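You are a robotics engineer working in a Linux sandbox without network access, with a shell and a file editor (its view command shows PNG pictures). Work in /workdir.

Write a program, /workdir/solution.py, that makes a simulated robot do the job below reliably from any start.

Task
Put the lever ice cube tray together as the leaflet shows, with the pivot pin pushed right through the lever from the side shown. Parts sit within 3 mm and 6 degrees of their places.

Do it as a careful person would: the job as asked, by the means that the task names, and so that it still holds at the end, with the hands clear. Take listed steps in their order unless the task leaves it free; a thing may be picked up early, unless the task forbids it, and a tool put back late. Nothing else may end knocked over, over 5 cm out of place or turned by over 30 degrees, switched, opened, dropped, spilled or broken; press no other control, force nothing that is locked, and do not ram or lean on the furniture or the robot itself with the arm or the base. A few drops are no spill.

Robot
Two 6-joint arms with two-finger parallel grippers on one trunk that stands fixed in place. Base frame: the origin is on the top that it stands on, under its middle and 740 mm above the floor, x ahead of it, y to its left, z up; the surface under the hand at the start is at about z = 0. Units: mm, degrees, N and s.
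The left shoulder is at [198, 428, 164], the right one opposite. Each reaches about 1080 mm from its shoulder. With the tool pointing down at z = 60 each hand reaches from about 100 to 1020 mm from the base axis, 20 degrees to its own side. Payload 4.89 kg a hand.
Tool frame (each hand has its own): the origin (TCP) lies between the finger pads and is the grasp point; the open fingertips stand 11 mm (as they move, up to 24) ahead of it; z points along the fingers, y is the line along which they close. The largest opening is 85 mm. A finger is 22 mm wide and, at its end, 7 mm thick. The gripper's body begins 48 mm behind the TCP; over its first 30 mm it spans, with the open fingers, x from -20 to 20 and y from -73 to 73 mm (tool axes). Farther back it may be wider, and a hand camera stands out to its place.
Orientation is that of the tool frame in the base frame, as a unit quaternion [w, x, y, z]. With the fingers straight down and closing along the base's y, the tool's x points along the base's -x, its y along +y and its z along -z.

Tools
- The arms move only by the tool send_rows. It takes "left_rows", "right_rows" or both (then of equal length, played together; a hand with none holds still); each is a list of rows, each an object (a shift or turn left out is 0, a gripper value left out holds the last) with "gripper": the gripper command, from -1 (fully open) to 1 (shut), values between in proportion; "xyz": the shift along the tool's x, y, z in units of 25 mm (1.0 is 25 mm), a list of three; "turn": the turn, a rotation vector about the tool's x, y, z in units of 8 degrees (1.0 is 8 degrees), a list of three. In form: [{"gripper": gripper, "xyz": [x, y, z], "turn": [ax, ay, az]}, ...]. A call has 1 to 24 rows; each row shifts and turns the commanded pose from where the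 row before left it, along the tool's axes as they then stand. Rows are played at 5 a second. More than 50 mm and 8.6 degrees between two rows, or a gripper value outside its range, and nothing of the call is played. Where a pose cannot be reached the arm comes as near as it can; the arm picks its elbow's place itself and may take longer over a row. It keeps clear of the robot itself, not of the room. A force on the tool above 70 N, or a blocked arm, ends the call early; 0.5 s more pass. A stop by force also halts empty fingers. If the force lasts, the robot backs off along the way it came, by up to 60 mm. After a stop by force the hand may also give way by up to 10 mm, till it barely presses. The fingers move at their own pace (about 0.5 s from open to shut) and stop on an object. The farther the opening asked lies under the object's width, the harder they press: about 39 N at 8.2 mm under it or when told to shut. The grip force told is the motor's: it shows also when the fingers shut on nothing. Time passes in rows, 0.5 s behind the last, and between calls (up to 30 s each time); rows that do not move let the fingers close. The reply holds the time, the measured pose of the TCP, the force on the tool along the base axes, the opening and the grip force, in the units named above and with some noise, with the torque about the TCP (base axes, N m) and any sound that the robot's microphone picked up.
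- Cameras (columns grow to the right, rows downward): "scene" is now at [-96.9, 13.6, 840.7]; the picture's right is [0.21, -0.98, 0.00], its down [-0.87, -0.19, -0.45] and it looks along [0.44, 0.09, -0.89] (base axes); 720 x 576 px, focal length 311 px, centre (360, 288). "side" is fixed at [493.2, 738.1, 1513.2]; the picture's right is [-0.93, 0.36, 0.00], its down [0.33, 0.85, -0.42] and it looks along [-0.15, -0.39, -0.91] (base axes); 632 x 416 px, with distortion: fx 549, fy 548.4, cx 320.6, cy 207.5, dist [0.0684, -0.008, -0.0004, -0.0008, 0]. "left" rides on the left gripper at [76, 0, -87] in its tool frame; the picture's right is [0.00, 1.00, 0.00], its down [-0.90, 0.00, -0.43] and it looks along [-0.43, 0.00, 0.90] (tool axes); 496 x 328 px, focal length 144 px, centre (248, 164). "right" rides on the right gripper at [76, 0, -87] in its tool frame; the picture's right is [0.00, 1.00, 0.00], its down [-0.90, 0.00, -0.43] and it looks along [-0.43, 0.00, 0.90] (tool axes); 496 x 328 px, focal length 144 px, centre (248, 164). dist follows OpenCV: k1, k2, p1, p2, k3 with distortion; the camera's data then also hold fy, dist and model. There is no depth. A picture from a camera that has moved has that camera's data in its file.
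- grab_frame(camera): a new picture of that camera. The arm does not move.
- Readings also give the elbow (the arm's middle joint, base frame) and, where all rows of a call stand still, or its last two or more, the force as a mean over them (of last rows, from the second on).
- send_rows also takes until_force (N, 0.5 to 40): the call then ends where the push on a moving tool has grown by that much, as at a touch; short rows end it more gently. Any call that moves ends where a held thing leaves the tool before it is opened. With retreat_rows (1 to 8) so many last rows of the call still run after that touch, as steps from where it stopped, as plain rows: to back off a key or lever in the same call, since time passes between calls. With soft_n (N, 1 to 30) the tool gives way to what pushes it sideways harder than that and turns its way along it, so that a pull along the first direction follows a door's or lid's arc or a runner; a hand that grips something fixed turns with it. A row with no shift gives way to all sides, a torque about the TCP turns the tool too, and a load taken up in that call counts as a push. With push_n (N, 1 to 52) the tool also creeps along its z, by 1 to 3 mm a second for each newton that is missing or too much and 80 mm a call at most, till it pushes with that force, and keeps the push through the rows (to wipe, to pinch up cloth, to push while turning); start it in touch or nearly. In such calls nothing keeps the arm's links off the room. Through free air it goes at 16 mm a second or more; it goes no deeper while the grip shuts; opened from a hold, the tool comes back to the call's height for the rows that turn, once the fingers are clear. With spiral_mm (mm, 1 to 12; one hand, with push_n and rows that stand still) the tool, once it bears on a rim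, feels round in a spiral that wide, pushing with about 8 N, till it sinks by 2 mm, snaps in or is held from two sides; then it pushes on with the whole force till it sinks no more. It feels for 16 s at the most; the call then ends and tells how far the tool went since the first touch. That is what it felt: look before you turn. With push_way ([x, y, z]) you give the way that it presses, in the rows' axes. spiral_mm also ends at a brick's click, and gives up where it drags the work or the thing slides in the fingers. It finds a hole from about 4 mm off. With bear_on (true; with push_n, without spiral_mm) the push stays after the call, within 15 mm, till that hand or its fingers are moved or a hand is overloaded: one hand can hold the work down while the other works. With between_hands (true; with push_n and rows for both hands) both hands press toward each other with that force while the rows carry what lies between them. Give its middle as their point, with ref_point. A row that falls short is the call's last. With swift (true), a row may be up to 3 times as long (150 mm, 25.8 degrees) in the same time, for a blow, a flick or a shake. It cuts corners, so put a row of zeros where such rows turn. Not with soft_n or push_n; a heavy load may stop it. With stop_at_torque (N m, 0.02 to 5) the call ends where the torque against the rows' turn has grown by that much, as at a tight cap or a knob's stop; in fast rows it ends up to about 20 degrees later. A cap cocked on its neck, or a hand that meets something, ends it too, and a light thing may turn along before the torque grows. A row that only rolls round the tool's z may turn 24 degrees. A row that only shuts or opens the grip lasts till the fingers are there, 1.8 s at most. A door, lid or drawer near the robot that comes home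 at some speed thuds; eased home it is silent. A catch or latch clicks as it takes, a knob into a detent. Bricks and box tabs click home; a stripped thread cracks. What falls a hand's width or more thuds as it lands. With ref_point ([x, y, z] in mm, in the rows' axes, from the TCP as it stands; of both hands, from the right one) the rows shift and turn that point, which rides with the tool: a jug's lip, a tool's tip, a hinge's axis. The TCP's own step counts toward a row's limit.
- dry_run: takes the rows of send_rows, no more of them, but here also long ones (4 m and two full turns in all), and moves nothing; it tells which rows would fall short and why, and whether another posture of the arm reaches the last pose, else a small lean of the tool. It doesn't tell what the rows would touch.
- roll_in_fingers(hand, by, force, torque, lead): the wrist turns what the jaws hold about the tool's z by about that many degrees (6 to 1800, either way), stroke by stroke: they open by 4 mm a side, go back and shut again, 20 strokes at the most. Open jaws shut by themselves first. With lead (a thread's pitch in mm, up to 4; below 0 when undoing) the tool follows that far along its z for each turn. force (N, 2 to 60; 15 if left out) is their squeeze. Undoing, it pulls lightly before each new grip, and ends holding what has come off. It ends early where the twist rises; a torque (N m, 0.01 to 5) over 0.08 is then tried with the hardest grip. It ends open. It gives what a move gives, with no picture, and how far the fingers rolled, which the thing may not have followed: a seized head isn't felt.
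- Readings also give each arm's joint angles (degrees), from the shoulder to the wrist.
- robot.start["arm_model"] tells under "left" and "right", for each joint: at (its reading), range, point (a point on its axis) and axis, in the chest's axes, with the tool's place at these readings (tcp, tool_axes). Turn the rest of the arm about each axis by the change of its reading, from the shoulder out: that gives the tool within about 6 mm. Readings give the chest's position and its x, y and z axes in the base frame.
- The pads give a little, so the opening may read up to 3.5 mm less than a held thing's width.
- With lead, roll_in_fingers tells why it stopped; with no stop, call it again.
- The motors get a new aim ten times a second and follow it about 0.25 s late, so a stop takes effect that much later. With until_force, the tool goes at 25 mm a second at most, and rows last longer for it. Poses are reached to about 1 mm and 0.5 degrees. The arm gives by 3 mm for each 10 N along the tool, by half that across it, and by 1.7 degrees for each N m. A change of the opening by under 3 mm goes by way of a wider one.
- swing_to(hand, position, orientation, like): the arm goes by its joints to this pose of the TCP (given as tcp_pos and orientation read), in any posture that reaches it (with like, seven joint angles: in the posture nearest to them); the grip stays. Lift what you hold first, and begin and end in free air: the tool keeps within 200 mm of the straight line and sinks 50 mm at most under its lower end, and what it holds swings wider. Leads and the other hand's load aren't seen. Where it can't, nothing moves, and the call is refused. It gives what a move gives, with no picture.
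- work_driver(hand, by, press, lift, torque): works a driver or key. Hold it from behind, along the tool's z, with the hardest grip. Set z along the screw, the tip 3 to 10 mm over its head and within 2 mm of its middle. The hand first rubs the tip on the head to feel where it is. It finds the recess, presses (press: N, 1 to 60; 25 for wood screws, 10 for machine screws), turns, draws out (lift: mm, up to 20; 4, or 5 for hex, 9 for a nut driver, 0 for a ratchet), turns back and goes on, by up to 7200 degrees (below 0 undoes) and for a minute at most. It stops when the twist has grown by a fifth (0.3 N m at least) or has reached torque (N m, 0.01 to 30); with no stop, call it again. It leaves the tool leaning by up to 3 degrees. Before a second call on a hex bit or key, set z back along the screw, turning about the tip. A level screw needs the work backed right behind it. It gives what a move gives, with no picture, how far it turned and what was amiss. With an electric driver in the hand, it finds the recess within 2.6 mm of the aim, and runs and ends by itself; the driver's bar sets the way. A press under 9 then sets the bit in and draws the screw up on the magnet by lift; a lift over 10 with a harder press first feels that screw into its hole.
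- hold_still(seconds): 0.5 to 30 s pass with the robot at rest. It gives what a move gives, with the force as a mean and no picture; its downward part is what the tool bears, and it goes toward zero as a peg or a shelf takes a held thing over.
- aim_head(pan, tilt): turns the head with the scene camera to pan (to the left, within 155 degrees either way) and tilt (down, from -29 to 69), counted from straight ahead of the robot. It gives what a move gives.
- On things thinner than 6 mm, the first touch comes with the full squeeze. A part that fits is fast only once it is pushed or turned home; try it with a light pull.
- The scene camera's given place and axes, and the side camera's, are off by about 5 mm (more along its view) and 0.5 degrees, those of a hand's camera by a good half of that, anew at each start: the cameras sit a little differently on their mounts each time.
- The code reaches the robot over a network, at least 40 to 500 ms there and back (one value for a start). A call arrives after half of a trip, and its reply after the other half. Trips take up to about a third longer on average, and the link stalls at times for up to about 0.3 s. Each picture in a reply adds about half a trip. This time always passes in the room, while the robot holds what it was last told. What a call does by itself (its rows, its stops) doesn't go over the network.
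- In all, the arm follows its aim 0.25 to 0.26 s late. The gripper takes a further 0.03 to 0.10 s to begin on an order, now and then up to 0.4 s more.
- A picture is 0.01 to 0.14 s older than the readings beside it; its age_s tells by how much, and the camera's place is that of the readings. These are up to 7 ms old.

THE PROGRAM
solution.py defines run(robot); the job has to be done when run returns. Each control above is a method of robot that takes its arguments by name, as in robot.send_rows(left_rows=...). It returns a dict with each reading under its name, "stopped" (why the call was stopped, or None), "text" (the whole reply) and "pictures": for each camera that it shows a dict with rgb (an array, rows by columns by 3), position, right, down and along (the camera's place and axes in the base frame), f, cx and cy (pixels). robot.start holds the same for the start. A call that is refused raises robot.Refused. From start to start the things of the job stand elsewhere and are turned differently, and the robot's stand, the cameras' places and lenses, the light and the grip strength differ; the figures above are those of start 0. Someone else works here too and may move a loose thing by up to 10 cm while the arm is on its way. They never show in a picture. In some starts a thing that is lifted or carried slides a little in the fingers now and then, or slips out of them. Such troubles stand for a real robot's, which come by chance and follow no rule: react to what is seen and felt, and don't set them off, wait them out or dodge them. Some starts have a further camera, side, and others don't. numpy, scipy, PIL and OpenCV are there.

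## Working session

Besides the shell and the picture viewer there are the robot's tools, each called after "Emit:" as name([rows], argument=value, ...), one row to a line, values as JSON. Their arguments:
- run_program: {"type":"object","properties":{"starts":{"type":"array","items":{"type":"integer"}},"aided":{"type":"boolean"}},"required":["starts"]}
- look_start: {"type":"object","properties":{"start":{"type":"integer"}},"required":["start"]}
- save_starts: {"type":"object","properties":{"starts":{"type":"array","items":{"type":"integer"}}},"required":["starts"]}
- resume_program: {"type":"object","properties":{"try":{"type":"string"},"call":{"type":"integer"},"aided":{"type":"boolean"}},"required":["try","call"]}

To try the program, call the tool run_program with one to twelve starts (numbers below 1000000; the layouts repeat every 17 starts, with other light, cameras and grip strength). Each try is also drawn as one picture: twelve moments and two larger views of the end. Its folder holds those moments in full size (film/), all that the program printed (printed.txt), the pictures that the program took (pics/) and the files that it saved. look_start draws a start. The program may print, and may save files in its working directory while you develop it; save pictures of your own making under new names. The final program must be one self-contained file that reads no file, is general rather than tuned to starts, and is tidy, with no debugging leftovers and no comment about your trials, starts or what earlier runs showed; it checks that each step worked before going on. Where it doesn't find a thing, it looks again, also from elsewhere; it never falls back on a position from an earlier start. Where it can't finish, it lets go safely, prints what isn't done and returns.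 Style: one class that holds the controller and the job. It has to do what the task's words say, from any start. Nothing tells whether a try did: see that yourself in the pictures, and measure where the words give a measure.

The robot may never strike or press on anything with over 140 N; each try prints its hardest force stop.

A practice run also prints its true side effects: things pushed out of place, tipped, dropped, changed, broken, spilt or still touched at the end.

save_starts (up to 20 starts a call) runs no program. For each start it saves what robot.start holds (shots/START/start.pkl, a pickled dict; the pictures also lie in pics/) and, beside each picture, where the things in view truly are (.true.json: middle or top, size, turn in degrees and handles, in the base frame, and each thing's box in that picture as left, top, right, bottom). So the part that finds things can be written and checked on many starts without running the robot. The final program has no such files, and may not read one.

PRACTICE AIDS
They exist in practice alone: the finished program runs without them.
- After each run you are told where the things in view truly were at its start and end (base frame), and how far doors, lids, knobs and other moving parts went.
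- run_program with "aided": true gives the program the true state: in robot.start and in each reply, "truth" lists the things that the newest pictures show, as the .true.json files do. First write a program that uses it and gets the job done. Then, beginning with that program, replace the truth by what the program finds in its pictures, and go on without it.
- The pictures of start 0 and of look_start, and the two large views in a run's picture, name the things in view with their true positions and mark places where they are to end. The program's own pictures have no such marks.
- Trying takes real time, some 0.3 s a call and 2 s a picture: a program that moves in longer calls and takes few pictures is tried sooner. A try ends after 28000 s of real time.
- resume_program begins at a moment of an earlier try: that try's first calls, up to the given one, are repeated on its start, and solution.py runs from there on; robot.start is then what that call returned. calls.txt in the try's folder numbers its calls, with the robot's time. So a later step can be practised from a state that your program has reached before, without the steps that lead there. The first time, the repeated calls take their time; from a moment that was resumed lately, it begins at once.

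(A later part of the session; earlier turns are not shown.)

```bash
cd /workdir && wc -l src/*.py && cat src/a_head.py src/b_motion.py
```

```text
  187 src/a_head.py
  277 src/b_motion.py
  247 src/c_vision.py
   39 src/collect.py
  605 src/d_job.py
  166 src/proto.py
  122 src/z_debug.py
    4 src/z_final.py
 1647 total
"""Assembles the lever ice cube tray: spine, six dividers, link rail, lever, pivot pin.

Units are mm, degrees and N. Poses are 4 x 4 matrices. A part's frame has x along its
length, y the way the fingers close on it and z up from its foot. The tray's frame is the
pan's, with x toward the spine's post.
"""
from collections import namedtuple
from itertools import islice, product
from types import SimpleNamespace

import cv2
import numpy as np
from scipy.ndimage import maximum_filter1d
from scipy.spatial.transform import Rotation


def frame(x=0.0, y=0.0, z=0.0, yaw=0.0, pitch=0.0, roll=0.0):
    pose = np.eye(4)
    pose[:3, :3] = Rotation.from_euler("ZYX", [yaw, pitch, roll], degrees=True).as_matrix()
    pose[:3, 3] = x, y, z
    return pose


def inverse(pose):
    return np.linalg.inv(pose)


def apply(pose, points):
    return np.asarray(points, float) @ pose[:3, :3].T + pose[:3, 3]


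def up(height, pose):
    return frame(z=height) @ pose


def at_height(height, pose):
    return up(height - pose[2, 3], pose)


def heading(pose):
    """The turn of a pose about the vertical, told by its y axis."""
    return np.degrees(np.arctan2(-pose[0, 1], pose[1, 1]))


def wrap(angle, period=360.0):
    return (angle + period / 2) % period - period / 2


def gap(a, b):
    """Distance and angle between two poses."""
    step = inverse(a) @ b
    return np.linalg.norm(step[:3, 3]), np.degrees(Rotation.from_matrix(step[:3, :3]).magnitude())


def lattice(box, spacing):
    """Points that fill a box (x0, x1, y0, y1, z0, z1)."""
    axes = [np.linspace(lo, hi, int(np.ceil((hi - lo) / spacing)) + 1)
            for lo, hi in zip(box[::2], box[1::2])]
    return np.stack(np.meshgrid(*axes, indexing="ij"), -1).reshape(-1, 3)


def ramp(value, low, high):
    return np.clip((value - low) / (high - low), 0, 1)


def nudge(step):
    """The pose of a small shift and rotation vector."""
    pose = frame(*step[:3])
    pose[:3, :3] = Rotation.from_rotvec(step[3:], degrees=True).as_matrix()
    return pose


def mirrored(*strokes):
    """Strokes together with their mirror images across the part's long axis."""
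    return [(x0, sign * y0, x1, sign * y1, *rest) for x0, y0, x1, y1, *rest in strokes for sign in (1, -1)]


def box_distance(points, box):
    outside = np.maximum(np.array(box[::2]) - points, points - np.array(box[1::2]))
    return np.linalg.norm(np.maximum(outside, 0), axis=-1) + np.minimum(outside.max(-1), 0)


# The robot.
HANDS = ("left", "right")
SIDE = {"left": 1.0, "right": -1.0}
OTHER = {"left": "right", "right": "left"}
DOWN = frame(pitch=180)
UPPER_ARM, FOREARM, WRIST_OFFSET, WRIST_LINK, TOOL_LENGTH = 425.0, 392.0, 134.0, 100.0, 242.0
CAMERA = frame(76.4, 0, -86.6) @ frame(pitch=-25.42) @ frame(yaw=90)
WORK_AREA = (-150, 720, -700, 700)
OVERVIEWS = (((380, 330, 110), (330, 130, 160)), ((300, 230, 200), (400, 20, 110)), ((400, 480, 150), (260, 40, 90)))
TRUNK = [(-60, 60, -60, 60, 0, 100), (-140, 50, -45, 45, 80, 135), (-250, 10, -35, 35, 100, 900)]
BACK_WALL = (740, 2000, -2000, 2000, -900, 2000)

# The parts: their outer boxes and their places in the tray.
SLOTS = (-85.0, -51.0, -17.0, 17.0, 51.0, 85.0)
STAND_SLOTS = (-105.0, -63.0, -21.0, 21.0, 63.0, 105.0)
FLOOR, PIVOT_X = 4.0, 107.5
KNOB_ON_LEVER = frame(65, 8, 64, 90)
EXTENT = {
    "pan": (-125, 125, -52, 52, 0, 38),
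    "spine": (-121, 121, -1.3, 1.3, 0, 62),
    "divider": (-47.5, 47.5, -1.3, 1.3, 0, 48),
    "rail": (-96, 96, -15, 15, 0, 11),
    "lever": (-103, 103, -15, 15, 0, 19),
    "pin": (-16, 24, -7.5, 7.5, 0, 15),
    "spine stand": (-80, 80, -20, 20, 0, 16),
    "divider stand": (-125, 125, -35, 35, 0, 17),
    "rail rest": (-73, 73, -25, 25, 0, 15),
    "leaflet": (-295, 0, -210, 210, -120, 0),
    "fallen spine": (-121, 121, -16, 16, -1.3, 1.3),
    "fallen divider": (-47.5, 47.5, -16, 16, -1.3, 1.3),
}
ABOVE_RIM = {"spine": (99, 118, -2, 2, 0, 66), "divider": (-87, 87, -9, 9, 0, 52), "rail": (-96, 96, -15, 15, 0, 47),
             "lever": (-88, 119, -11, 11, 0, 66), "pin": (100, 115, -24, 18, 0, 66)}
STOCK = (-108, 108, -50, 50, 0, 54)
OUTLINE = frame(z=16, roll=90)
RESTING = {"rail": frame(z=12), "leaflet": frame(pitch=65), "fallen spine": frame(z=10), "fallen divider": frame(z=14)}
STANDS = {"spine": "spine stand", "divider": "divider stand"}
STAND_FLOOR = 5.3

# How a part is handled: its width between the fingers, the places along it and the height
# of the fingertips where it is held, how far it is lifted straight up, how far above its
# seat it begins to engage, and how far above it the hand may stop when the part is in.
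# A fallen plate is held by the edges of its tab or post, with the hand aslant.
Handling = namedtuple("Handling", "width places tips lift entry proud")
HANDLING = {
    "spine": Handling(2.6, (7,), 4.0, 40, 36, 12),
    "divider": Handling(2.6, (0,), 27.0, 66, 34, 13.5),
    "rail": Handling(30, (0, 34, -34), -7.0, 35, 17, 9),
    "lever": Handling(22, (-4, 26, -34, -56, 70), 1.5, 40, 19, 4),
    "pin": Handling(15, (-16,), 1.0, 50, 20, 0),
}
BESIDE_POST = Handling(2.6, (-21, 21), 20.0, 66, 34, 13.5)
FALLEN = {"spine": Handling(18, (108,), 43.0, 70, 36, 6), "divider": Handling(18, (0,), 38.5, 70, 34, 6)}
NUDGES = ((0, 0), (-1.5, 0), (1.5, 0), (0, 1.2), (0, -1.2), (-3.5, 0), (3.5, 0), (-6, 0), (6, 0))
LEVER_NUDGES = ((-2, -0.4), (-4.5, -0.4), (-2, 0.8), (-2, -1.4), (-4.5, 0.8), (-4.5, -1.4), (-7, -0.4))
PIN_NUDGES = ((0, 0), (0, 0.3), (0, 1.7), (1.8, 0), (-1.8, 0), (0, -1.4))
TOUCHES = {"spine": [(108, 0, 62), (-100, 0, 32)], "divider": [(0, 0, 48)],
           "rail": [(0, 0, 6)], "lever": [(-15, 0, 17)]}

# How things look. A patch is a colour, a rectangle (x0, x1, y0, y1, z) and the width of
# the border beyond which the table shows. A stroke (x0, y0, x1, y1, z, width) is an edge,
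# or a thin line if it has a width.
TABLE_TINT = (-0.23, 0.14)
PATCHES = {
    "pan": ("grey", (-120, 120, -47, 47, 38), 12),
    "spine stand": ("wood", (-77, 77, -17, 17, 9), 9),
    "divider stand": ("wood", (-121, 121, -32, 32, 17), 10),
    "rail": ("yellow", (-93, 93, -12, 12, 9), 8),
    "lever": ("red", (-100, 100, -7, 7, 15), 9),
    "pin": ("dark", (-13, -3, -4.5, 4.5, 9), 8),
    "leaflet": ("white", (-287, -10, -200, 200, 0), 22),
    "fallen spine": ("grey", (-116, 116, -12, 12, 0), 10),
    "fallen divider": ("grey", (-44, 44, -12, 12, 0), 10),
}
STROKES = {
    "pan": mirrored((-120, 50.45, 120, 50.45, 37.7, -2)) + [(x, -47, x, 47, 37.7, -2) for x in (-123.6, 123.6)],
    "spine": [(x0, 0, x1, 0, z, 2.6) for x0, x1, z in ((-119, -90, 32), (-80, 80, 32), (100, 116.5, 62))]
    + [(x, -.4, x, .4, z, 0) for x, z in ((-119.6, 32), (99, 62), (117.1, 62))]
    + [(x + side, -.4, x + side, .4, 32, 0) for x in SLOTS for side in (-3.3, 3.3)],
    "divider": [(-47, 0, -11, 0, 32, 2.6), (11, 0, 47, 0, 32, 2.6), (-6, 0, 6, 0, 48, 2.6)]
    + [(x, -.4, x, .4, 32, 0) for x in (-47.7, 47.7)],
    "rail": mirrored((-95, 15, 95, 15, 11, 0), (96, 11, 96, 14, 11, 0), (-96, 11, -96, 14, 11, 0))
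    + [(x, -8, x, 8, 6, 4.5) for x in SLOTS],
    "lever": mirrored((-101, 10.7, 80, 10.7, 16, 0), (83, 7.3, 102, 7.3, 19, 0), (103.3, 3.5, 103.3, 6, 19, 0))
    + [(-102.7, -8, -102.7, 8, 17, 0), (83, 0, 102, 0, 19, 4.4), (81.8, -1, 81.8, 1, 17, 0)],
    "pin": mirrored((-14, 7.5, -2, 7.5, 10, 0), (0, 4, 0, 6, 12, 0))
    + [(-16, -4, -16, 4, 14, 0), (3, 0, 20, 0, 7.5, 5), (24, -.4, 24, .4, 7.5, 0)],
    "fallen spine": [(*ends, 0, 0) for ends in (
        (-115, -16, 0, -16), (0, -16, 115, -16), (-117, 16, 0, 16), (0, 16, 97, 16), (-119.6, -10, -119.6, 15),
        (119.6, -10, 119.6, 15), (99, 18, 99, 42), (117.1, 18, 117.1, 42), (102, 46, 114, 46))],
    "fallen divider": [(side * x0, y0, side * x1, y1, 0, 0) for side in (1, -1) for x0, y0, x1, y1 in (
        (5, -16, 43, -16), (11, 16, 46, 16), (47.3, -11, 47.5, 15), (9, 18, 9, 28), (0, 32, 6, 32))],
}
LEEWAY = {"pan": (7, 7, 4), "spine": (18, 7, 4), "divider": (9, 18, 6), "rail": (7, 7, 4), "lever": (14, 7, 4),
          "pin": (5, 5, 17)}
FOUND = {"pan": 0.6, "spine stand": 0.55, "divider stand": 0.48, "rail": 0.42, "lever": 0.42, "pin": 0.45,
         "leaflet": 0.48, "fallen spine": 0.45, "fallen divider": 0.42}
FITTED = {"pan": 0.5, "spine": 0.62, "divider": 0.68, "rail": 0.5, "lever": 0.38, "pin": 0.5,
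          "fallen spine": 0.5, "fallen divider": 0.55}
VOIDS = {
    "pan": mirrored((127, 50.45, 139, 50.45, 37.7, -2), (-139, 50.45, -127, 50.45, 37.7, -2)),
    "spine": [(-134, 0, -121, 0, 32, 2.6), (118.5, 0, 130, 0, 62, 2.6)],
    "divider": [(-61, 0, -49, 0, 32, 2.6), (49, 0, 61, 0, 32, 2.6)],
    "lever": mirrored((-116, 10.7, -104, 10.7, 16, 0), (84, 10.7, 100, 10.7, 16, 0), (105, 7.3, 116, 7.3, 19, 0)),
}
class TrayJob:
    def __init__(self, robot):
        self.robot = robot
        self.state = dict(robot.start)
        chest = np.array(self.state["chest position"], float)
        self.base = {h: chest + self.state["arm_model"][h]["point"][0] for h in HANDS}
        self.mount = {h: CAMERA for h in HANDS}
        self.load = {h: None for h in HANDS}
        self.calibrated = set()
        self.known = {}
        self.perch = {"spine": frame(z=STAND_FLOOR)}
        self.contents = {"pan": set(), "divider stand": {STOCK}}
        self.tray_height = EXTENT["pan"][5]
        self.knocks = 0
        self.leads = {name: self.places(name) for name in HANDLING}

    # ------------------------------------------------------------------ readings and moves

    def call(self, control, **arguments):
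        reply = getattr(self.robot, control)(**arguments)
        self.state.update(reply)
        return reply

    def tool(self, hand):
        w, x, y, z = self.state[hand + "_orientation"]
        pose = frame(*self.state[hand + "_tcp_pos"])
        pose[:3, :3] = Rotation.from_quat([x, y, z, w]).as_matrix()
        return pose

    def width(self, hand):
        return self.state[hand + "_width"]

    @staticmethod
    def tip_reach(width):
        """How far the fingertips stand ahead of the TCP at an opening."""
        return np.sqrt(57.15 ** 2 - (width / 2 - 6.2) ** 2) - 33.0

    @staticmethod
    def rows_between(start, poses):
        rows = []
        for pose in poses:
            step = inverse(start) @ pose
            turn = Rotation.from_matrix(step[:3, :3]).as_rotvec(degrees=True)
            rows.append({"xyz": (step[:3, 3] / 25).tolist(), "turn": (turn / 8).tolist()})
            start = pose
        return rows

    @staticmethod
    def line(start, end, stride):
        """Evenly spaced poses on the straight way to end."""
        distance, angle = gap(start, end)
        count = int(max(1, np.ceil(distance / stride), np.ceil(angle / 7)))
        turn = Rotation.from_matrix(start[:3, :3].T @ end[:3, :3]).as_rotvec()
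        poses = []
        for share in np.arange(1, count + 1) / count:
            pose = start + (end - start) * share
            pose[:3, :3] = start[:3, :3] @ Rotation.from_rotvec(turn * share).as_matrix()
            poses.append(pose)
        return poses

    def follow(self, hand, poses, opening=None, **guard):
        """Plays a path; gives the reason if it was stopped on the way."""
        rows = self.rows_between(self.tool(hand), poses)
        if opening is not None:
            rows[0]["gripper"] = 1 - opening / 42.5
        if not guard:
            rows.append({})
        for first in range(0, len(rows), 24):
            reply = self.call("send_rows", **{hand + "_rows": rows[first:first + 24]}, **guard)
            if reply["stopped"]:
                return reply["stopped"]
        return None

    def shift(self, hand, target, stride=15.0, opening=None, **guard):
        return self.follow(hand, self.line(self.tool(hand), target, stride), opening, **guard)

    def settle(self, hand, target):
        """Works off in small steps what the arm has left of a quick move through free air."""
        for attempt in range(3):
            distance, angle = gap(self.tool(hand), target)
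            if attempt and distance < 1.1 and angle < 0.6 or self.shift(hand, target, 0.1 + distance / 2.5):
                break

    def rise(self, hand, height, opening=None):
        return self.shift(hand, up(height, self.tool(hand)), 10 if self.load[hand] else 15, opening)

    def set_opening(self, hand, opening):
        self.call("send_rows", **{hand + "_rows": [{"gripper": 1 - opening / 42.5}]})

    # ------------------------------------------------------------------ reach and clearance

    def posture(self, hand, pose):
        """The arm's joints and links for a tool pose, or None where it is out of reach."""
        mirror = np.array([1.0, -SIDE[hand], 1.0])
        along, across = pose[:3, 2] * mirror, -pose[:3, 0] * mirror
        wrist = (pose[:3, 3] - self.base[hand]) * mirror - TOOL_LENGTH * along
        radius = np.hypot(*wrist[:2])
        if radius < WRIST_OFFSET + 15:
            return None
        swing = np.arctan2(wrist[1], wrist[0]) - np.arcsin(WRIST_OFFSET / radius)
        ahead = np.array([np.cos(swing), np.sin(swing), 0])
        aside = np.array([-ahead[1], ahead[0], 0])
        if abs(along @ aside) > 0.95:
            return None
        link = np.cross(along, aside)
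        link /= np.linalg.norm(link)
        knuckle = wrist - WRIST_LINK * link
        span = np.hypot(knuckle @ ahead, knuckle[2])
        roll = np.degrees(np.arctan2(np.cross(link, across) @ along, link @ across))
        if not 120 < span < 810:
            return None
        lift = np.arctan2(knuckle @ ahead, knuckle[2]) - np.arccos(
            (span ** 2 + UPPER_ARM ** 2 - FOREARM ** 2) / (2 * span * UPPER_ARM))
        elbow = UPPER_ARM * (np.sin(lift) * ahead + [0, 0, np.cos(lift)])
        links = np.array([[0, 0, -120], [0, 0, 0], 150 * aside, elbow + 138 * aside,
                          knuckle - WRIST_OFFSET * aside, knuckle, wrist])
        return SimpleNamespace(roll=roll, links=links * mirror + self.base[hand],
                               room=min(span - 155, 805 - span, 2 * (174 - abs(roll))))

    def hand_boxes(self, width):
        """Boxes round the fingers, their links, the palm and the camera, in the tool frame."""
        tip, inner = self.tip_reach(width), width / 2
        boxes = [(-38, 38, -45, 45, -150, -62), (-20, 20, -25, 25, -62, -47),
                 (55, 95, -17, 17, -115, -72), (-80, 0, -22, 22, -165, -110)]
        for x, near, far, back, front in ((11, inner, inner + 8, tip - 8, tip),
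                                          (11, inner, inner + 14, tip - 38, tip - 8),
                                          (19, inner + 2, inner + 27, tip - 56, tip - 38),
                                          (19, 12, min(73, inner + 39), tip - 72, tip - 56),
                                          (19, 12, max(62, inner + 31), -90, tip - 72)):
            boxes += [(-x, x, near, far, back, front), (-x, x, -far, -near, back, front)]
        return boxes

    def obstacles(self, skip=()):
        """Each known solid as its name, the way into its frame and its box."""
        return [("room", np.eye(4), box) for box in (*TRUNK, BACK_WALL)] + [
            (name, inverse(pose), box) for name, pose in self.known.items() if name not in skip
            for box in (EXTENT[name], *self.contents.get(name, ()))]

    @staticmethod
    def link_distance(points, links):
        """How near some points come to an arm's base, shoulder and upper arm."""
        room = np.inf
        for start, end, radius in zip(links, links[1:], (72, 64, 58)):
            share = np.clip((points - start) @ (end - start) / np.sum((end - start) ** 2), 0, 1)
            room = min(room, np.linalg.norm(points - start - share[:, None] * (end - start), axis=1).min() - radius)
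        return room

    def clearance(self, hand, poses, width, load=None, skip=(), beside=()):
        """Yields the room that hand, wrist and load have at each pose; below zero if blocked.

        The things in skip don't count, and those in beside don't count for the fingers.
        """
        body = np.vstack([lattice(box, 20) for box in self.hand_boxes(width)])
        points = body
        if load:
            points = np.vstack([body, apply(inverse(load.grip), lattice(EXTENT[load.name], 15))])
            skip = (*skip, load.name)
        bulk = (points[:, 2] < -46) | (np.arange(len(points)) >= len(body))
        solids = self.obstacles(skip)
        neighbour = self.posture(OTHER[hand], self.parking(OTHER[hand])[0]).links
        for pose in poses:
            arm = self.posture(hand, pose)
            if arm is None:
                yield -np.inf
                continue
            at, wrist = apply(pose, points), arm.links[4:]
            room = min(arm.room, at[bulk, 2].min(), wrist[:, 2].min() - 60, self.link_distance(wrist, neighbour) - 60,
                       self.link_distance(at, neighbour), self.link_distance(at, arm.links) + 8)
            for name, to_box, box in solids:
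                room = min(room, box_distance(apply(to_box, at[bulk] if name in beside else at), box).min(),
                           box_distance(apply(to_box, wrist), box).min() - 60)
            if load:
                room = min(room, self.link_distance(at[len(body):], arm.links))
            yield room

    def polar(self, hand, pose):
        """A tool pose as bearing and distance from the arm's base, height, twist and two leans."""
        offset = pose[:2, 3] - self.base[hand][:2]
        bearing, radius = np.degrees(np.arctan2(offset[1], offset[0])), np.hypot(*offset)
        yaw, bank, lean = Rotation.from_matrix((pose @ DOWN)[:3, :3]).as_euler("ZXY", degrees=True)
        slant = np.degrees(np.arcsin(min(1, WRIST_OFFSET / radius)))
        arm = self.posture(hand, pose)
        rolled = SIDE[hand] * ((arm.roll if arm else 0) + slant)
        return np.array([bearing, radius, pose[2, 3], rolled + wrap(yaw - bearing - rolled), bank, lean])

    def arc(self, hand, first, last, stride):
        """Evenly spaced poses on the way between two polar poses."""
        change = last - first
        length = np.linalg.norm([np.radians(change[0]) * max(first[1], last[1]), change[1], change[2]])
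        turn = np.hypot(abs(change[0] + change[3]) + abs(change[4]), change[5])
        count = int(max(1, np.ceil(length / stride), np.ceil(turn / 7.5)))
        bearing, radius, z, twist, bank, lean = np.linspace(first, last, count + 1)[1:].T
        poses = np.tile(np.eye(4), (count, 1, 1))
        poses[:, :3, :3] = Rotation.from_euler("ZXY", np.c_[bearing + twist, bank, lean], degrees=True).as_matrix()
        poses[:, :3, 3] = np.c_[radius * np.cos(np.radians(bearing)), radius * np.sin(np.radians(bearing)), z]
        poses[:, :2, 3] += self.base[hand][:2]
        return list(poses @ DOWN)

    def clear_routes(self, hand, start, end, width, load):
        """Yields ways by up to two via poses that keep clear of all that is known, the shortest first."""
        at_start, at_end = self.clearance(hand, [start, end], width, load)
        if at_end < 3:
            return
        first, last = self.polar(hand, start), self.polar(hand, end)
        top = max(first[2], last[2])
        nodes = [first, last]
        for swing, radius, z, turn in product((0, 0.35, 0.65, 1), (None, 310, 420), (None, top, top + 45, 350), (0, 0.5, 1)):
            via = first + (last - first) * [swing, swing, swing, turn, turn, turn]
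            via[1:3] = radius or via[1], z or via[2]
            nodes.append(via)
        nodes = np.array(nodes)
        lengths = np.linalg.norm((nodes[:, None] - nodes) * [7, 1, 1, 1.2, 3, 3], axis=-1)
        lengths += 30 * (lengths > 0)
        order = np.argsort((lengths[0][:, None] + lengths + lengths[1]).ravel(), kind="stable")
        checked = {}

        def free(a, b, margin):
            if a != b and (a, b, margin) not in checked:
                poses = self.arc(hand, nodes[a], nodes[b], 16)[::-1]
                poses = poses[::4] + poses[2::4] + poses[1::2]
                places = np.array(poses)[:, :3, 3]
                needed = np.minimum(at_start - 2 + 0.4 * np.linalg.norm(places - start[:3, 3], axis=1),
                                    at_end - 2 + 0.4 * np.linalg.norm(places - end[:3, 3], axis=1))
                rooms = self.clearance(hand, poses, width, load)
                checked[a, b, margin] = all(room >= min(need, margin) for room, need in zip(rooms, needed))
            return a == b or checked[a, b, margin]

        for margin, budget in ((16, 260), (7, 420)):
            used = set()
            for a, b in zip(*np.divmod(order, len(nodes))):
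                if len(checked) > budget:
                    break
                stops = list(dict.fromkeys((0, a, b, 1)))
                if a == 1 or b == 0 or used & set(stops[1:-1] or [0]):
                    continue
                if free(0, a, margin) and free(b, 1, margin) and free(a, b, margin):
                    used |= {n for via in stops[1:-1] or [0] for n in np.flatnonzero(lengths[via] < 110)}
                    yield [pose for ends in zip(stops, stops[1:])
                           for pose in self.arc(hand, *nodes[list(ends)], 28.0 if load else 40.0)]

    def in_reach(self, hand, *legs):
        """Asks the robot whether the arm can follow some paths without meeting its own body."""
        spare, total = 24 - len(legs), sum(len(leg) for leg in legs)
        poses = []
        for leg in legs:
            count = min(len(leg), 1 + spare * len(leg) // total)
            poses += [leg[len(leg) * (index + 1) // count - 1] for index in range(count)]
        try:
            reply = self.robot.dry_run(**{hand + "_rows": self.rows_between(self.tool(hand), poses)})
        except self.robot.Refused:
            return False
        return "fall short" not in reply["text"]

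    def go(self, hand, target, opening=None, then=()):
        """Moves through free air; False if there is no clear way there and on along the paths in then."""
        width = max(self.width(hand), opening or 0)
        for path in islice(self.clear_routes(hand, self.tool(hand), target, width, self.load[hand]), 4):
            if self.in_reach(hand, path, *then):
                stopped = self.follow(hand, path, opening)
                if stopped:
                    self.rise(hand, 20)
                    self.knocks += "left the tool" not in stopped
                    if self.knocks > 2:
                        raise RuntimeError(f"the {hand} arm meets something that it hasn't seen")
                return not stopped and gap(self.tool(hand), target)[0] < 8
        return False

    @staticmethod
    def parking(hand):
        return [frame(260, SIDE[hand] * 790, 320, SIDE[hand] * yaw) @ DOWN for yaw in (60, 150, -30)]

    def park(self, hand):
        """Takes a hand out to its own side, clear of the work and of the other arm."""
        for spot in 2 * self.parking(hand):
            if np.linalg.norm((self.tool(hand) - spot)[:3, 3]) < 20 or self.go(hand, spot):
                return
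        raise RuntimeError(f"the {hand} hand finds no clear way aside")
```

```bash
cd /workdir && cat src/d_job.py
```

```text
    # ------------------------------------------------------------------ finding things

    @staticmethod
    def facing(pose, before):
        """The pose of a thing whose ends are alike, end for end as it was before."""
        return pose @ frame(yaw=180) if abs(wrap(heading(pose) - heading(before))) > 90 else pose

    def note(self, name, pose):
        """Keeps a thing's pose; a stand and the plate in its slot go together."""
        if name in self.known and name in ("pan", *STANDS.values()):
            pose = self.facing(pose, self.known[name])
        self.known[name] = pose
        for part, perch in self.perch.items():
            if name == STANDS[part]:
                self.known[part] = pose @ perch
            elif name == part and pose[2, 3] < STAND_FLOOR + 5:
                self.known[STANDS[part]] = pose @ inverse(perch)

    def seek(self, names, hands=HANDS):
        """Searches the table from above, from ever more places; gives the things that didn't show."""
        views, scores = [], {}
        for spots in OVERVIEWS:
            for hand in hands:
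                self.park(OTHER[hand])
                for x, y, yaw in spots:
                    spot = frame(x, SIDE[hand] * y, 330, -SIDE[hand] * yaw) @ DOWN
                    if self.go(hand, spot, None if self.load[hand] else 85):
                        views.append(self.look(hand))
            for name in names:
                pose, scores[name] = self.search(name, views)
                if scores[name] > 0.6 * FOUND[name]:
                    self.note(name, pose)
            if all(scores[name] > FOUND[name] for name in names):
                break
        return [name for name in names if scores[name] <= 0.6 * FOUND[name]]

    def require(self, names, hands=HANDS):
        for name in self.seek(names, hands):
            raise RuntimeError(f"the {name} is nowhere to be seen")

    def places(self, name):
        """Supposes, each time it is asked, the next place where a part may be."""
        stand = STANDS.get(name)
        while True:
            if name == "divider":
                offset = (inverse(self.known[stand]) @ self.known["pan"])[0, 3]
                for slot in sorted(STAND_SLOTS, key=lambda x: abs(x - offset)):
                    self.perch[name] = frame(slot, 0, STAND_FLOOR, 90)
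                    self.note(stand, self.known[stand])
                    yield
                self.contents[stand].clear()
            else:
                yield
            if stand:
                fallen = "fallen " + name
                self.known[name] = self.known[stand] @ RESTING[fallen] @ inverse(OUTLINE)
                yield
                if not self.seek([fallen]):
                    self.known[name] = self.known.pop(fallen) @ inverse(OUTLINE)
                    yield
                self.known.pop(fallen, None)
            self.require([stand or name])

    def viewpoint(self, hand, name, turn, higher=0, outward=0):
        """The tool pose that puts the camera over a thing, with both of its ends in view."""
        x0, x1, _, _, _, top = EXTENT[name]
        half = (x1 - x0) / 2
        place = apply(self.known[name], [x0 + half, 0, top + max(150, 1.65 * half) + higher])
        offset = place[:2] - self.base[hand][:2]
        place[:2] += outward * offset / np.linalg.norm(offset)
        ahead = 0.4 * half if turn % 180 == 0 else 0
        return frame(*place, heading(self.known[name]) + turn) @ DOWN @ frame(ahead) @ frame(*-CAMERA[:3, 3])

    def inspect(self, hand, name, yaw):
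        """Takes a close picture of a thing, with the hand turned as nearly to yaw as it can be."""
        turns = sorted((0, 90, 180, 270), key=lambda turn: abs(wrap(heading(self.known[name]) + turn - yaw)))
        loaded = self.load[hand]
        for higher, outward in ((0, 0), (50, 0), (50, 60), (120, 0), (120, 120)):
            for turn in turns:
                if loaded and not self.holds(hand):
                    return None
                if self.go(hand, self.viewpoint(hand, name, turn, higher, outward), None if loaded else 85):
                    return self.look(hand)
        return None

    def recognise(self, name, view):
        """Finds a thing in a close picture, at or near the place where it was; None if it isn't there."""
        anchor = STANDS.get(name, name)
        rough, score = self.search(anchor, [view], self.known[anchor])
        guesses = [self.known[name]]
        if score < 0.7 * FOUND[anchor]:
            if name in ("rail", "lever", "pin"):
                return None
        elif name in STANDS:
            if gap(rough, self.known[anchor])[0] > 30:
                self.note(anchor, rough)
            guesses = [self.known[name], self.facing(rough, self.known[anchor]) @ self.perch[name]]
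        elif name == "pin":
            guesses = [rough @ frame(-8, yaw=yaw) @ frame(8) for yaw in range(0, 360, 30)]
        elif name == "rail":
            guesses = [rough, at_height(0, rough)]
        else:
            guesses = [rough] + guesses * (name == "pan")
        if name in ("spine", "lever"):
            guesses += [guess @ frame(yaw=180) for guess in guesses]
        if name in STANDS:
            guesses = [at_height(z, guess) for z in (STAND_FLOOR, EXTENT[anchor][5]) for guess in guesses]
        pose, share = self.align(name, guesses, [view], *LEEWAY[name])
        if view.hand not in self.calibrated:
            share = self.fit(name, pose, [view], (4, 4, 6, 0, 0, 3))[1]
        if name == "pin" and share <= FITTED[name]:
            self.tip_over(view.hand, apply(rough, [-8, 0, 28]))
        return pose if share > FITTED[name] else None

    def tip_over(self, hand, place):
        """Sweeps the fingertips through a place, to lay down a pin that stands on its knob."""
        for turn in (0, 180, 90, 270):
            tips = frame(*place, heading(self.tool(hand)) + turn) @ DOWN @ frame(z=-self.tip_reach(0))
            start, end = tips @ frame(y=-30), tips @ frame(y=15)
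            if next(self.clearance(hand, [end], 0)) > 8 and self.go(hand, start, 0, [[end]]):
                self.shift(hand, end, 4, until_force=5)
                self.rise(hand, 60)
                return

    def locate(self, hand, name, yaw):
        """Measures where a thing is now. False if it isn't near its last place, None if there is no view."""
        if self.has_fallen(name):
            return self.locate_fallen(hand, name)
        for _ in range(3):
            before = self.known[name]
            view = self.inspect(hand, name, yaw)
            if view is None:
                return None
            pose = self.recognise(name, view)
            if pose is not None:
                self.note(name, pose)
            if np.linalg.norm((self.known[name] - before)[:2, 3]) < 20:
                return pose is not None
        return False

    def has_fallen(self, name):
        return self.known[name][2, 2] < 0.8

    def locate_fallen(self, hand, name):
        """Measures a fallen plate from several sides, since it may rest aslant on something."""
        fallen, guess = "fallen " + name, self.known[name] @ OUTLINE
        guess = frame(*guess[:2, 3], 0, heading(guess)) @ RESTING[fallen]
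        for _ in range(3):
            self.known[fallen] = guess
            view = self.inspect(hand, fallen, heading(self.tool(hand)))
            before = self.known.pop(fallen)
            if view is None:
                return None
            guess, score = self.search(fallen, [view], before)
            if score < 0.7 * FOUND[fallen]:
                return False
            if gap(guess, before)[0] < 25:
                break
        views, middle = [view], self.tool(hand)
        for x, y in ((0, 60), (0, -60), (45, 0)):
            if self.go(hand, middle @ frame(x, y)):
                views.append(self.look(hand))
        pose, share = self.fit_outline(fallen, guess, views)
        if share > FITTED[fallen]:
            self.known[name] = pose @ inverse(OUTLINE)
        return share > FITTED[fallen]

    def fit_outline(self, fallen, guess, views):
        """Fits a fallen plate either way round and either side up; one that lies level is set on its support."""
        flips = (0, 180) if fallen == "fallen spine" else (0,)
        starts = [up(z, guess) @ frame(yaw=yaw, pitch=flip, roll=tilt)
                  for yaw, flip, tilt, z in product((0, 180), flips, (0, 25, -25), (-7, 6))]
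        fits = sorted((self.fit(fallen, start, views, (6, 6, 8, 15, 8, 5), 6.0) for start in starts),
                      key=lambda found: -found[1])
        pose, share = self.fit(fallen, fits[0][0], views, (6, 6, 8, 15, 8, 5), 3.0)
        for support in (0, EXTENT[STANDS[fallen.split()[1]]][5]):
            if abs(pose[2, 2]) > 0.997 and abs(pose[2, 3] - support - 2) < 4:
                level = frame(*pose[:2, 3], support + 1.3, heading(pose), 0 if pose[2, 2] > 0 else 180)
                pose = self.fit(fallen, level, views, reach=2.0)[0]
        return pose, share

    def locate_pan(self, hand, yaw):
        loaded = self.load[hand]
        for _ in range(3):
            if self.locate(hand, "pan", yaw) or loaded and not self.holds(hand):
                return
            self.require(["pan"], [hand])
        raise RuntimeError("the pan can't be measured")

    def use(self, hand):
        """Gives the work area to one hand; at first its camera's mount is measured on the pan."""
        self.park(OTHER[hand])
        for _ in range(3):
            if hand in self.calibrated:
                return
            self.locate_pan(hand, heading(self.tool(hand)))
            views = [self.look(hand)]
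            now = round(wrap(heading(self.tool(hand)) - heading(self.known["pan"])) / 90) * 90
            for turn, higher in ((90, 0), (180, 0), (-90, 0), (0, 70)):
                if any(self.go(hand, self.viewpoint(hand, "pan", now + turn, higher + extra), 85) for extra in (0, 50)):
                    views.append(self.look(hand))
            pose, share = self.fit("pan", self.known["pan"], views, (6, 6, 0, 0, 0, 4), 7.0, calibrate=True)
            if share > 0.7:
                self.note("pan", pose)
                self.calibrated.add(hand)
            else:
                self.mount[hand] = CAMERA
        if hand not in self.calibrated:
            raise RuntimeError(f"the {hand} hand's camera can't be measured")

    # ------------------------------------------------------------------ picking and placing

    def holds(self, hand):
        load = self.load[hand]
        if load and self.width(hand) < max(1.2, load.width - 6):
            self.load[hand] = None
        return self.load[hand] is not None

    def in_tray(self, pose):
        place = (inverse(self.known["pan"]) @ pose)[:3, 3]
        return abs(place[0]) < 125 and abs(place[1]) < 45

    def grips(self, name, handling, pose):
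        """Yields the tool poses that may hold a part, in its frame, each with its awkwardness."""
        back = frame(z=-self.tip_reach(handling.width))
        if pose[2, 2] < 0.8:
            side = np.sign(pose[2, 1])
            for slant, flip in product((45, 38, 52, 30, 110, 125), (0, 180)):
                corner = frame(handling.places[0], -1.3 * side, handling.tips, 90 * side, slant)
                yield corner @ frame(11 if slant < 90 else -11, yaw=flip) @ DOWN @ back, 8 * abs(slant - 45)
            return
        for lean, place, flip in product((0, 10, -10, 20, -20, 30, -30, 40, -40), handling.places, (0, 180)):
            tips = max(handling.tips, 1.0 - pose[2, 3]) + 11 * abs(np.sin(np.radians(lean)))
            cost = 15 * abs(lean) + 4 * abs(abs(place) - abs(handling.places[0]))
            yield frame(place, 0, tips, 0, lean) @ frame(yaw=flip) @ DOWN @ back, cost

    def plans(self, hand, name, handling, seat, pose=None):
        """Yields the ways in which a hand can take a part to a seat in the tray's frame, the handiest first."""
        pose, pan, options = self.known[name] if pose is None else pose, self.known["pan"], []
        final = self.in_tray(pan @ seat)
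        if pose[2, 2] < 0.8:
            handling = FALLEN[name]
            if final and abs(pose[2, 1]) < 0.9999:
                return
        seats = [seat, seat @ frame(yaw=180)] if final and name in ("divider", "rail") else [seat]
        for (grip, cost), seat in product(self.grips(name, handling, pose), seats):
            stations = pose @ grip, pan @ seat @ grip, self.tool(hand)
            arms = [self.posture(hand, at) for at in stations]
            overhangs = final and name == "pin" and grip[0, 2] < -0.1
            if not overhangs and all(arm and arm.room > 8 and at[2, 2] < -0.48 for arm, at in zip(arms[:2], stations)):
                rolls = [arm.roll if arm else 0 for arm in arms]
                cost += 0.5 * abs(rolls[1] - rolls[0]) + 0.2 * abs(rolls[2] - rolls[0])
                options.append(SimpleNamespace(hand=hand, name=name, grip=grip, seat=seat, origin=pose, cost=cost,
                                               **handling._asdict()))
        under = (STANDS.get(name), "rail rest", "pan" if self.in_tray(pose) else None)
        dead_ends = 0
        for needed, plan in product((2.5, -6), sorted(options, key=lambda option: option.cost)):
            grasp, seated = pose @ plan.grip, pan @ plan.seat @ plan.grip
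            openings = [plan.width + play for play in (24, 14, 8) if needed < min(
                self.clearance(hand, [grasp, up(30, grasp)], plan.width + play, None, (name,), under))]
            if not openings or next(self.clearance(hand, [seated], plan.width + 8, None, (name,),
                                                   ("pan",) if final else ())) < 4:
                continue
            lifted = up(plan.lift, grasp)
            carry = next(self.clear_routes(hand, lifted, self.over_seat(plan), plan.width, plan), None)
            if carry:
                plan.opening, plan.legs = openings[0], ([grasp], [lifted], carry, [seated])
                yield plan
            else:
                dead_ends += 1
                if dead_ends == 4:
                    return

    def over_seat(self, plan, offset=np.eye(4)):
        """The tool pose that holds a part over its seat, clear of the tray."""
        return up(self.tray_height + 20 - plan.seat[2, 3], self.known["pan"] @ plan.seat @ offset @ plan.grip)

    def take(self, name, handling, seat):
        """Finds a part and lifts it; gives the plan for it, or None if it wasn't found or held."""
        first = {hand: next(self.plans(hand, name, handling, seat), None) for hand in HANDS}

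        def effort(hand):
            distance = sum(np.linalg.norm(self.known[name][:2, 3] - at[:2])
                           for at in (self.base[hand], 0.5 * (self.tool(hand)[:3, 3] + self.base[hand])))
            return distance / 2 + (first[hand].cost if first[hand] else 600)

        hands = sorted(HANDS, key=effort)
        for hand in hands:
            self.use(hand)
< truncated lines 291-297 >
...lan:
                return plan if self.pick(plan) else None
        if name in STANDS and not self.has_fallen(name):
            if name == "spine":
                self.known["pan"] = self.known["pan"] @ frame(yaw=180)
            self.require([STANDS[name]])
        elif not any(self.lay_aside(hand, name, handling, seat) for hand in hands):
            next(self.leads[name])
        return None

    def reach_for(self, plans):
        """Brings the open hand over a part by the first plan that the arm can follow, and gives that plan."""
        for plan in islice(plans, 14):
            grasp = plan.origin @ plan.grip
            top = max(apply(plan.origin, lattice(EXTENT[plan.name], 999))[:, 2].max(),
                      self.tray_height * self.in_tray(plan.origin))
            for height in (40, 80):
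                hover = up(top + height - grasp[2, 3], grasp)
                if self.go(plan.hand, hover, plan.opening, plan.legs):
                    self.settle(plan.hand, hover)
                    return plan
        return None

    def free_spots(self, name, handling, seat):
        """Yields clear places on the table from which a hand could take a part to its seat, the nearest first."""
        now = self.known[name]
        rest = frame(z=1.3, roll=90 * np.sign(now[2, 1])) if self.has_fallen(name) else np.eye(4)
        yaw = np.degrees(np.arctan2(now[1, 0], now[0, 0]))
        places = [(x, y, turn) for x, y, _ in lattice((180, 540, -480, 480, 0, 0), 60) for turn in range(-135, 181, 45)]
        places.sort(key=lambda place: np.linalg.norm(place[:2] - now[:2, 3]) + abs(place[2]))
        solids = self.obstacles((name,))
        for x, y, turn in places:
            spot = frame(x, y, 0, yaw + turn) @ rest
            points = apply(spot, lattice(EXTENT[name], 20))
            if all(box_distance(apply(to_box, points), box).min() > 35 for _, to_box, box in solids):
                if any(next(self.plans(hand, name, handling, seat, spot), None) for hand in HANDS):
                    yield spot

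    def lay_aside(self, hand, name, handling, seat):
        """Moves a part that can't go straight to its seat to a better place on the table."""
        self.use(hand)
        if self.in_tray(self.known[name]) or self.locate(hand, name, heading(self.tool(hand))):
            for spot in islice(self.free_spots(name, handling, seat), 8):
                plan = self.reach_for(self.plans(hand, name, handling, inverse(self.known["pan"]) @ spot))
                if plan:
                    if self.pick(plan):
                        plan.origin = spot
                        self.put_back(plan)
                    return True
        return False

    def pick(self, plan):
        """Goes down on a part, shuts the fingers and lifts it; tells whether it is held."""
        hand, grasp, hover = plan.hand, plan.origin @ plan.grip, self.tool(plan.hand)
        self.shift(hand, up(-3 * self.has_fallen(plan.name), grasp), 5, until_force=8)
        if (self.tool(hand) - grasp)[2, 3] < 4 + 6 * self.has_fallen(plan.name):
            self.set_opening(hand, 0)
            error = (inverse(grasp) @ self.tool(hand))[:3, 3]
            plan.grip = plan.grip @ frame(error[0], 0, error[2])
            self.load[hand] = plan
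            if self.holds(hand) and self.width(hand) < plan.width + 2.5:
                self.rise(hand, plan.lift)
                if self.holds(hand):
                    return True
            self.load[hand] = None
            self.set_opening(hand, plan.opening)
        self.shift(hand, up(max(0, (hover - self.tool(hand))[2, 3]), self.tool(hand)))
        return False

    def slide(self, hand, distances):
        """Moves a hand gently along the tray, through some distances from where it is."""
        start, ahead = self.tool(hand), self.known["pan"][:3, 0]
        for distance in distances:
            self.shift(hand, frame(*distance * ahead) @ start, 1.5, until_force=8)

    def release(self, plan):
        self.set_opening(plan.hand, plan.width + 8)
        self.load[plan.hand] = None
        self.rise(plan.hand, self.tray_height + 40 - self.tool(plan.hand)[2, 3])

    def put_back(self, plan):
        """Sets a held part down where it was taken, or else where the hand is."""
        hand = plan.hand
        grasp = plan.origin @ plan.grip
        self.known[plan.name] = plan.origin
        if any(self.go(hand, up(height, grasp)) for height in (plan.lift, plan.lift + 40)):
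            self.settle(hand, up(plan.lift, grasp))
        if self.holds(hand):
            depth = (self.tool(hand) - grasp)[2, 3] + 3
            self.shift(hand, up(-depth, self.tool(hand)), 4, until_force=6)
            self.release(plan)

    def approach(self, plan, offset):
        """Measures the pan and brings the held part over its seat."""
        hand = plan.hand
        self.locate_pan(hand, heading(self.over_seat(plan)))
        seated = self.known["pan"] @ plan.seat @ plan.grip
        return self.holds(hand) and self.go(hand, self.over_seat(plan, offset), then=[[seated]])

    def lower_in(self, plan):
        """Lowers the held part into its seat; where it stands proud, tries a little to one side."""
        hand = plan.hand
        for attempt, (along, across) in enumerate(LEVER_NUDGES if plan.name == "lever" else NUDGES):
            if not self.approach(plan, frame(along, across)):
                return False
            aim = self.known["pan"] @ plan.seat @ frame(along, across) @ plan.grip
            self.shift(hand, up(plan.entry + 18, aim), 10)
            self.settle(hand, up(plan.entry + 18, aim))
            self.shift(hand, up(-5, aim), 4, until_force=8)
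            proud = (self.tool(hand) - aim)[2, 3]
            if not self.holds(hand):
                return True
            if -3.5 < proud < (plan.proud if attempt < 2 else 14.5 if attempt < 4 else 17):
                if plan.name == "lever":
                    self.rise(hand, 1)
                    self.slide(hand, (3.5 - along, 1.5 - along))
                return True
            self.rise(hand, (self.over_seat(plan) - self.tool(hand))[2, 3])
        return False

    def pivot_place(self, hand):
        pose, _ = self.align("pan", [self.known["pan"]], [self.look(hand)], aside=12, turn=5)
        return apply(pose, [PIVOT_X, 0, 0])

    def push_in(self, plan):
        """Pushes the held pin through the lever. A pin that misses shoves the light tray along.

        The pin is aimed a little low, so that it rides on the holes' floor and holds the tray down.
        """
        hand = plan.hand
        for attempt, (across, height) in enumerate(PIN_NUDGES):
            if attempt:
                sag = self.touch_down(hand, [self.known["pan"] @ KNOB_ON_LEVER @ plan.grip])
                plan.grip = up(np.clip(sag, -3, 8), plan.grip)
            if not self.approach(plan, frame(-32, across)):
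                return False

            def at(depth):
                return self.known["pan"] @ plan.seat @ frame(depth, across, height - 1.1) @ plan.grip

            if not self.shift(hand, at(-32), 5, until_force=6):
                self.settle(hand, at(-32))
                before = self.pivot_place(hand)
                if not any(self.shift(hand, at(depth), 2, until_force=6)
                           or np.linalg.norm(self.pivot_place(hand) - before) > 2.2 for depth in (-17, -12, -6)):
                    self.shift(hand, at(0), 1.5, until_force=6)
                    return True
                self.shift(hand, at(-34), 4)
            self.rise(hand, 40)
        return False

    def touch_down(self, hand, targets):
        """Lowers the shut hand toward the first pose that it can reach; gives how far above it it stops."""
        for target in targets:
            hover = up(self.tray_height + 36 - target[2, 3], target)
            if self.go(hand, hover, 0, [[target]]):
                self.settle(hand, hover)
                self.shift(hand, up(-7, target), 4, until_force=5)
                height = (self.tool(hand) - target)[2, 3]
                self.rise(hand, (hover - self.tool(hand))[2, 3])
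                return height
        return 0.0

    def feel(self, hand, spot):
        """Presses the fingertips on a spot; gives how far above it they stop."""
        turns = sorted((0, 180), key=lambda turn: abs(wrap(heading(spot) + turn - heading(self.tool(hand)))))
        tips = DOWN @ frame(z=-self.tip_reach(0))
        return self.touch_down(hand, [spot @ frame(0, 0, 11 * abs(np.sin(np.radians(lean))), turn, lean) @ tips
                                      for lean, turn in product((0, 15, -15, 30, -30), turns)])

    def offset_in_tray(self, hand, name, seat, ahead=0):
        """Looks at a part in the tray; gives its pose relative to its seat, or None if it isn't there."""
        self.known[name] = self.known["pan"] @ seat @ frame(ahead)
        view = self.inspect(hand, name, heading(self.tool(hand)))
        if view is None:
            return np.eye(4)
        pan, share = self.align("pan", [self.known["pan"]], [view])
        if share > FITTED["pan"]:
            self.known["pan"] = pan
        place = self.known["pan"] @ seat
        pose, share = self.align(name, [place], [view], *((9, 5, 12) if name == "pin" else (9, 11, 4)))
        return inverse(place) @ pose if share > 0.8 * FITTED[name] else None

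    def seated(self, plan):
        """Checks a part that was let go, by touch and by sight; if it is amiss, notes where it lies."""
        hand, name, seat = plan.hand, plan.name, plan.seat
        if name == "pin":
            return self.pin_home(plan)

        def touch():
            return [self.feel(hand, self.known["pan"] @ seat @ frame(*spot)) for spot in TOUCHES[name]]

        heights = touch()
        if name == "spine" and heights[0] < -4 and heights[1] > 20:
            self.known["pan"] = self.known["pan"] @ frame(yaw=180)
            heights = touch()
        if min(heights) < -4 and self.offset_in_tray(hand, name, seat) is not None:
            heights = touch()
        if min(heights) < -4:
            self.known[name] = plan.origin
            return False
        offset = self.offset_in_tray(hand, name, seat) if name == "lever" else None
        offset = np.eye(4) if offset is None else offset
        self.known[name] = up(np.mean(heights), self.known["pan"] @ seat @ offset)
        ends = apply(offset, [(x, 0, 0) for x in EXTENT[name][:2]])
        return max(heights) < 2.2 and np.abs(offset[:2, 3]).max() < 3 and np.abs(ends[:, 1]).max() < 5.5

    def pin_home(self, plan):
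        """Looks at the pin's knob and pushes it on with the shut fingers while it stands off.

        Two views agree on the pin's place only if it is up in the lever.
        """
        hand = plan.hand
        for ahead in (-4, 4, -10, 0):
            near, far = (self.offset_in_tray(hand, "pin", plan.seat, ahead + more) for more in (0, 45))
            if near is None or far is None or abs(near[0, 3] - far[0, 3]) > 5:
                continue
            if near[0, 3] > -2:
                return True
            behind, home = (self.known["pan"] @ plan.seat @ frame(depth, 0, 2) @ plan.grip
                            for depth in (near[0, 3] - 17, -10.7))
            if self.go(hand, up(35, behind), 0) and not self.shift(hand, behind, 4, until_force=5):
                self.shift(hand, home, 2, until_force=6)
                self.shift(hand, behind, 4)
            self.rise(hand, 35)
        self.known["pin"] = plan.origin
        return False

    def install(self, name, seat, handling=None):
        """Takes a part and puts it in its seat, anew until it is found to sit there.

        A part that sits badly twice goes back to where it came from, to be measured again.
        """
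        next(self.leads[name])
        home, retries = self.known[name], 0
        for _ in range(16):
            plan = self.take(name, handling or HANDLING[name], seat)
            if plan is None:
                continue
            retries = retries + 1 if self.in_tray(plan.origin) else 0
            if retries:
                plan.origin = home
            elif not self.has_fallen(name):
                home = plan.origin
            if retries < 2 and (self.push_in(plan) if name == "pin" else self.lower_in(plan)):
                self.contents["pan"].add(ABOVE_RIM[name])
                self.tray_height = max(self.tray_height, ABOVE_RIM[name][5])
                self.release(plan)
                if self.seated(plan):
                    del self.known[name]
                    return
            elif self.holds(plan.hand):
                self.put_back(plan)
        raise RuntimeError(f"the {name} doesn't go into its place")

    # ------------------------------------------------------------------ the job

    def survey(self):
        for hand in HANDS:
            self.rise(hand, max(0, 340 - self.tool(hand)[2, 3]))
        self.require(["leaflet", "pan", "spine stand", "divider stand", "rail", "lever", "pin"])
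        self.known["rail rest"] = at_height(0, self.known["rail"])

    def fit_spine(self):
        """The post goes to that end of the pan where a hand has the most room for the pin."""
        def room(pan):
            poses = [pan @ frame(PIVOT_X, -39, 75, yaw) @ DOWN for yaw in (90, -90)]
            rooms = [list(self.clearance(hand, poses, 25, skip=("pan", "spine", "rail", "lever", "pin")))
                     for hand in HANDS]
            return np.clip(rooms, 0, 60).sum() + 0.1 * apply(pan, [PIVOT_X, 0, 0]) @ [1, -1, 0]

        self.known["pan"] = max(self.known["pan"], self.known["pan"] @ frame(yaw=180), key=room)
        self.install("spine", frame(z=FLOOR))
        del self.perch["spine"]

    def fit_dividers(self):
        for slot in SLOTS:
            self.install("divider", frame(slot, 0, FLOOR, -90), BESIDE_POST if slot == SLOTS[-1] else None)
        del self.perch["divider"]

    def fit_rail(self):
        self.install("rail", frame(z=36))

    def fit_lever(self):
        self.install("lever", frame(15.5, 0, 47))

    def fit_pin(self):
        self.install("pin", frame(PIVOT_X + 0.5, -7, 50.5, 90))

    def withdraw(self):
        for hand in HANDS:
            try:
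                if self.holds(hand):
                    self.put_back(self.load[hand])
                self.park(hand)
            except (RuntimeError, self.robot.Refused) as trouble:
                print(trouble)

    def run(self):
        steps = {"survey": self.survey, "spine": self.fit_spine, "dividers": self.fit_dividers,
                 "link rail": self.fit_rail, "lever": self.fit_lever, "pivot pin": self.fit_pin}
        try:
            for name in list(steps):
                steps[name]()
                del steps[name]
            print("The tray is assembled.")
        except (RuntimeError, self.robot.Refused) as trouble:
            print(f"Not done: {', '.join(steps)} ({trouble}).")
        self.withdraw()
```

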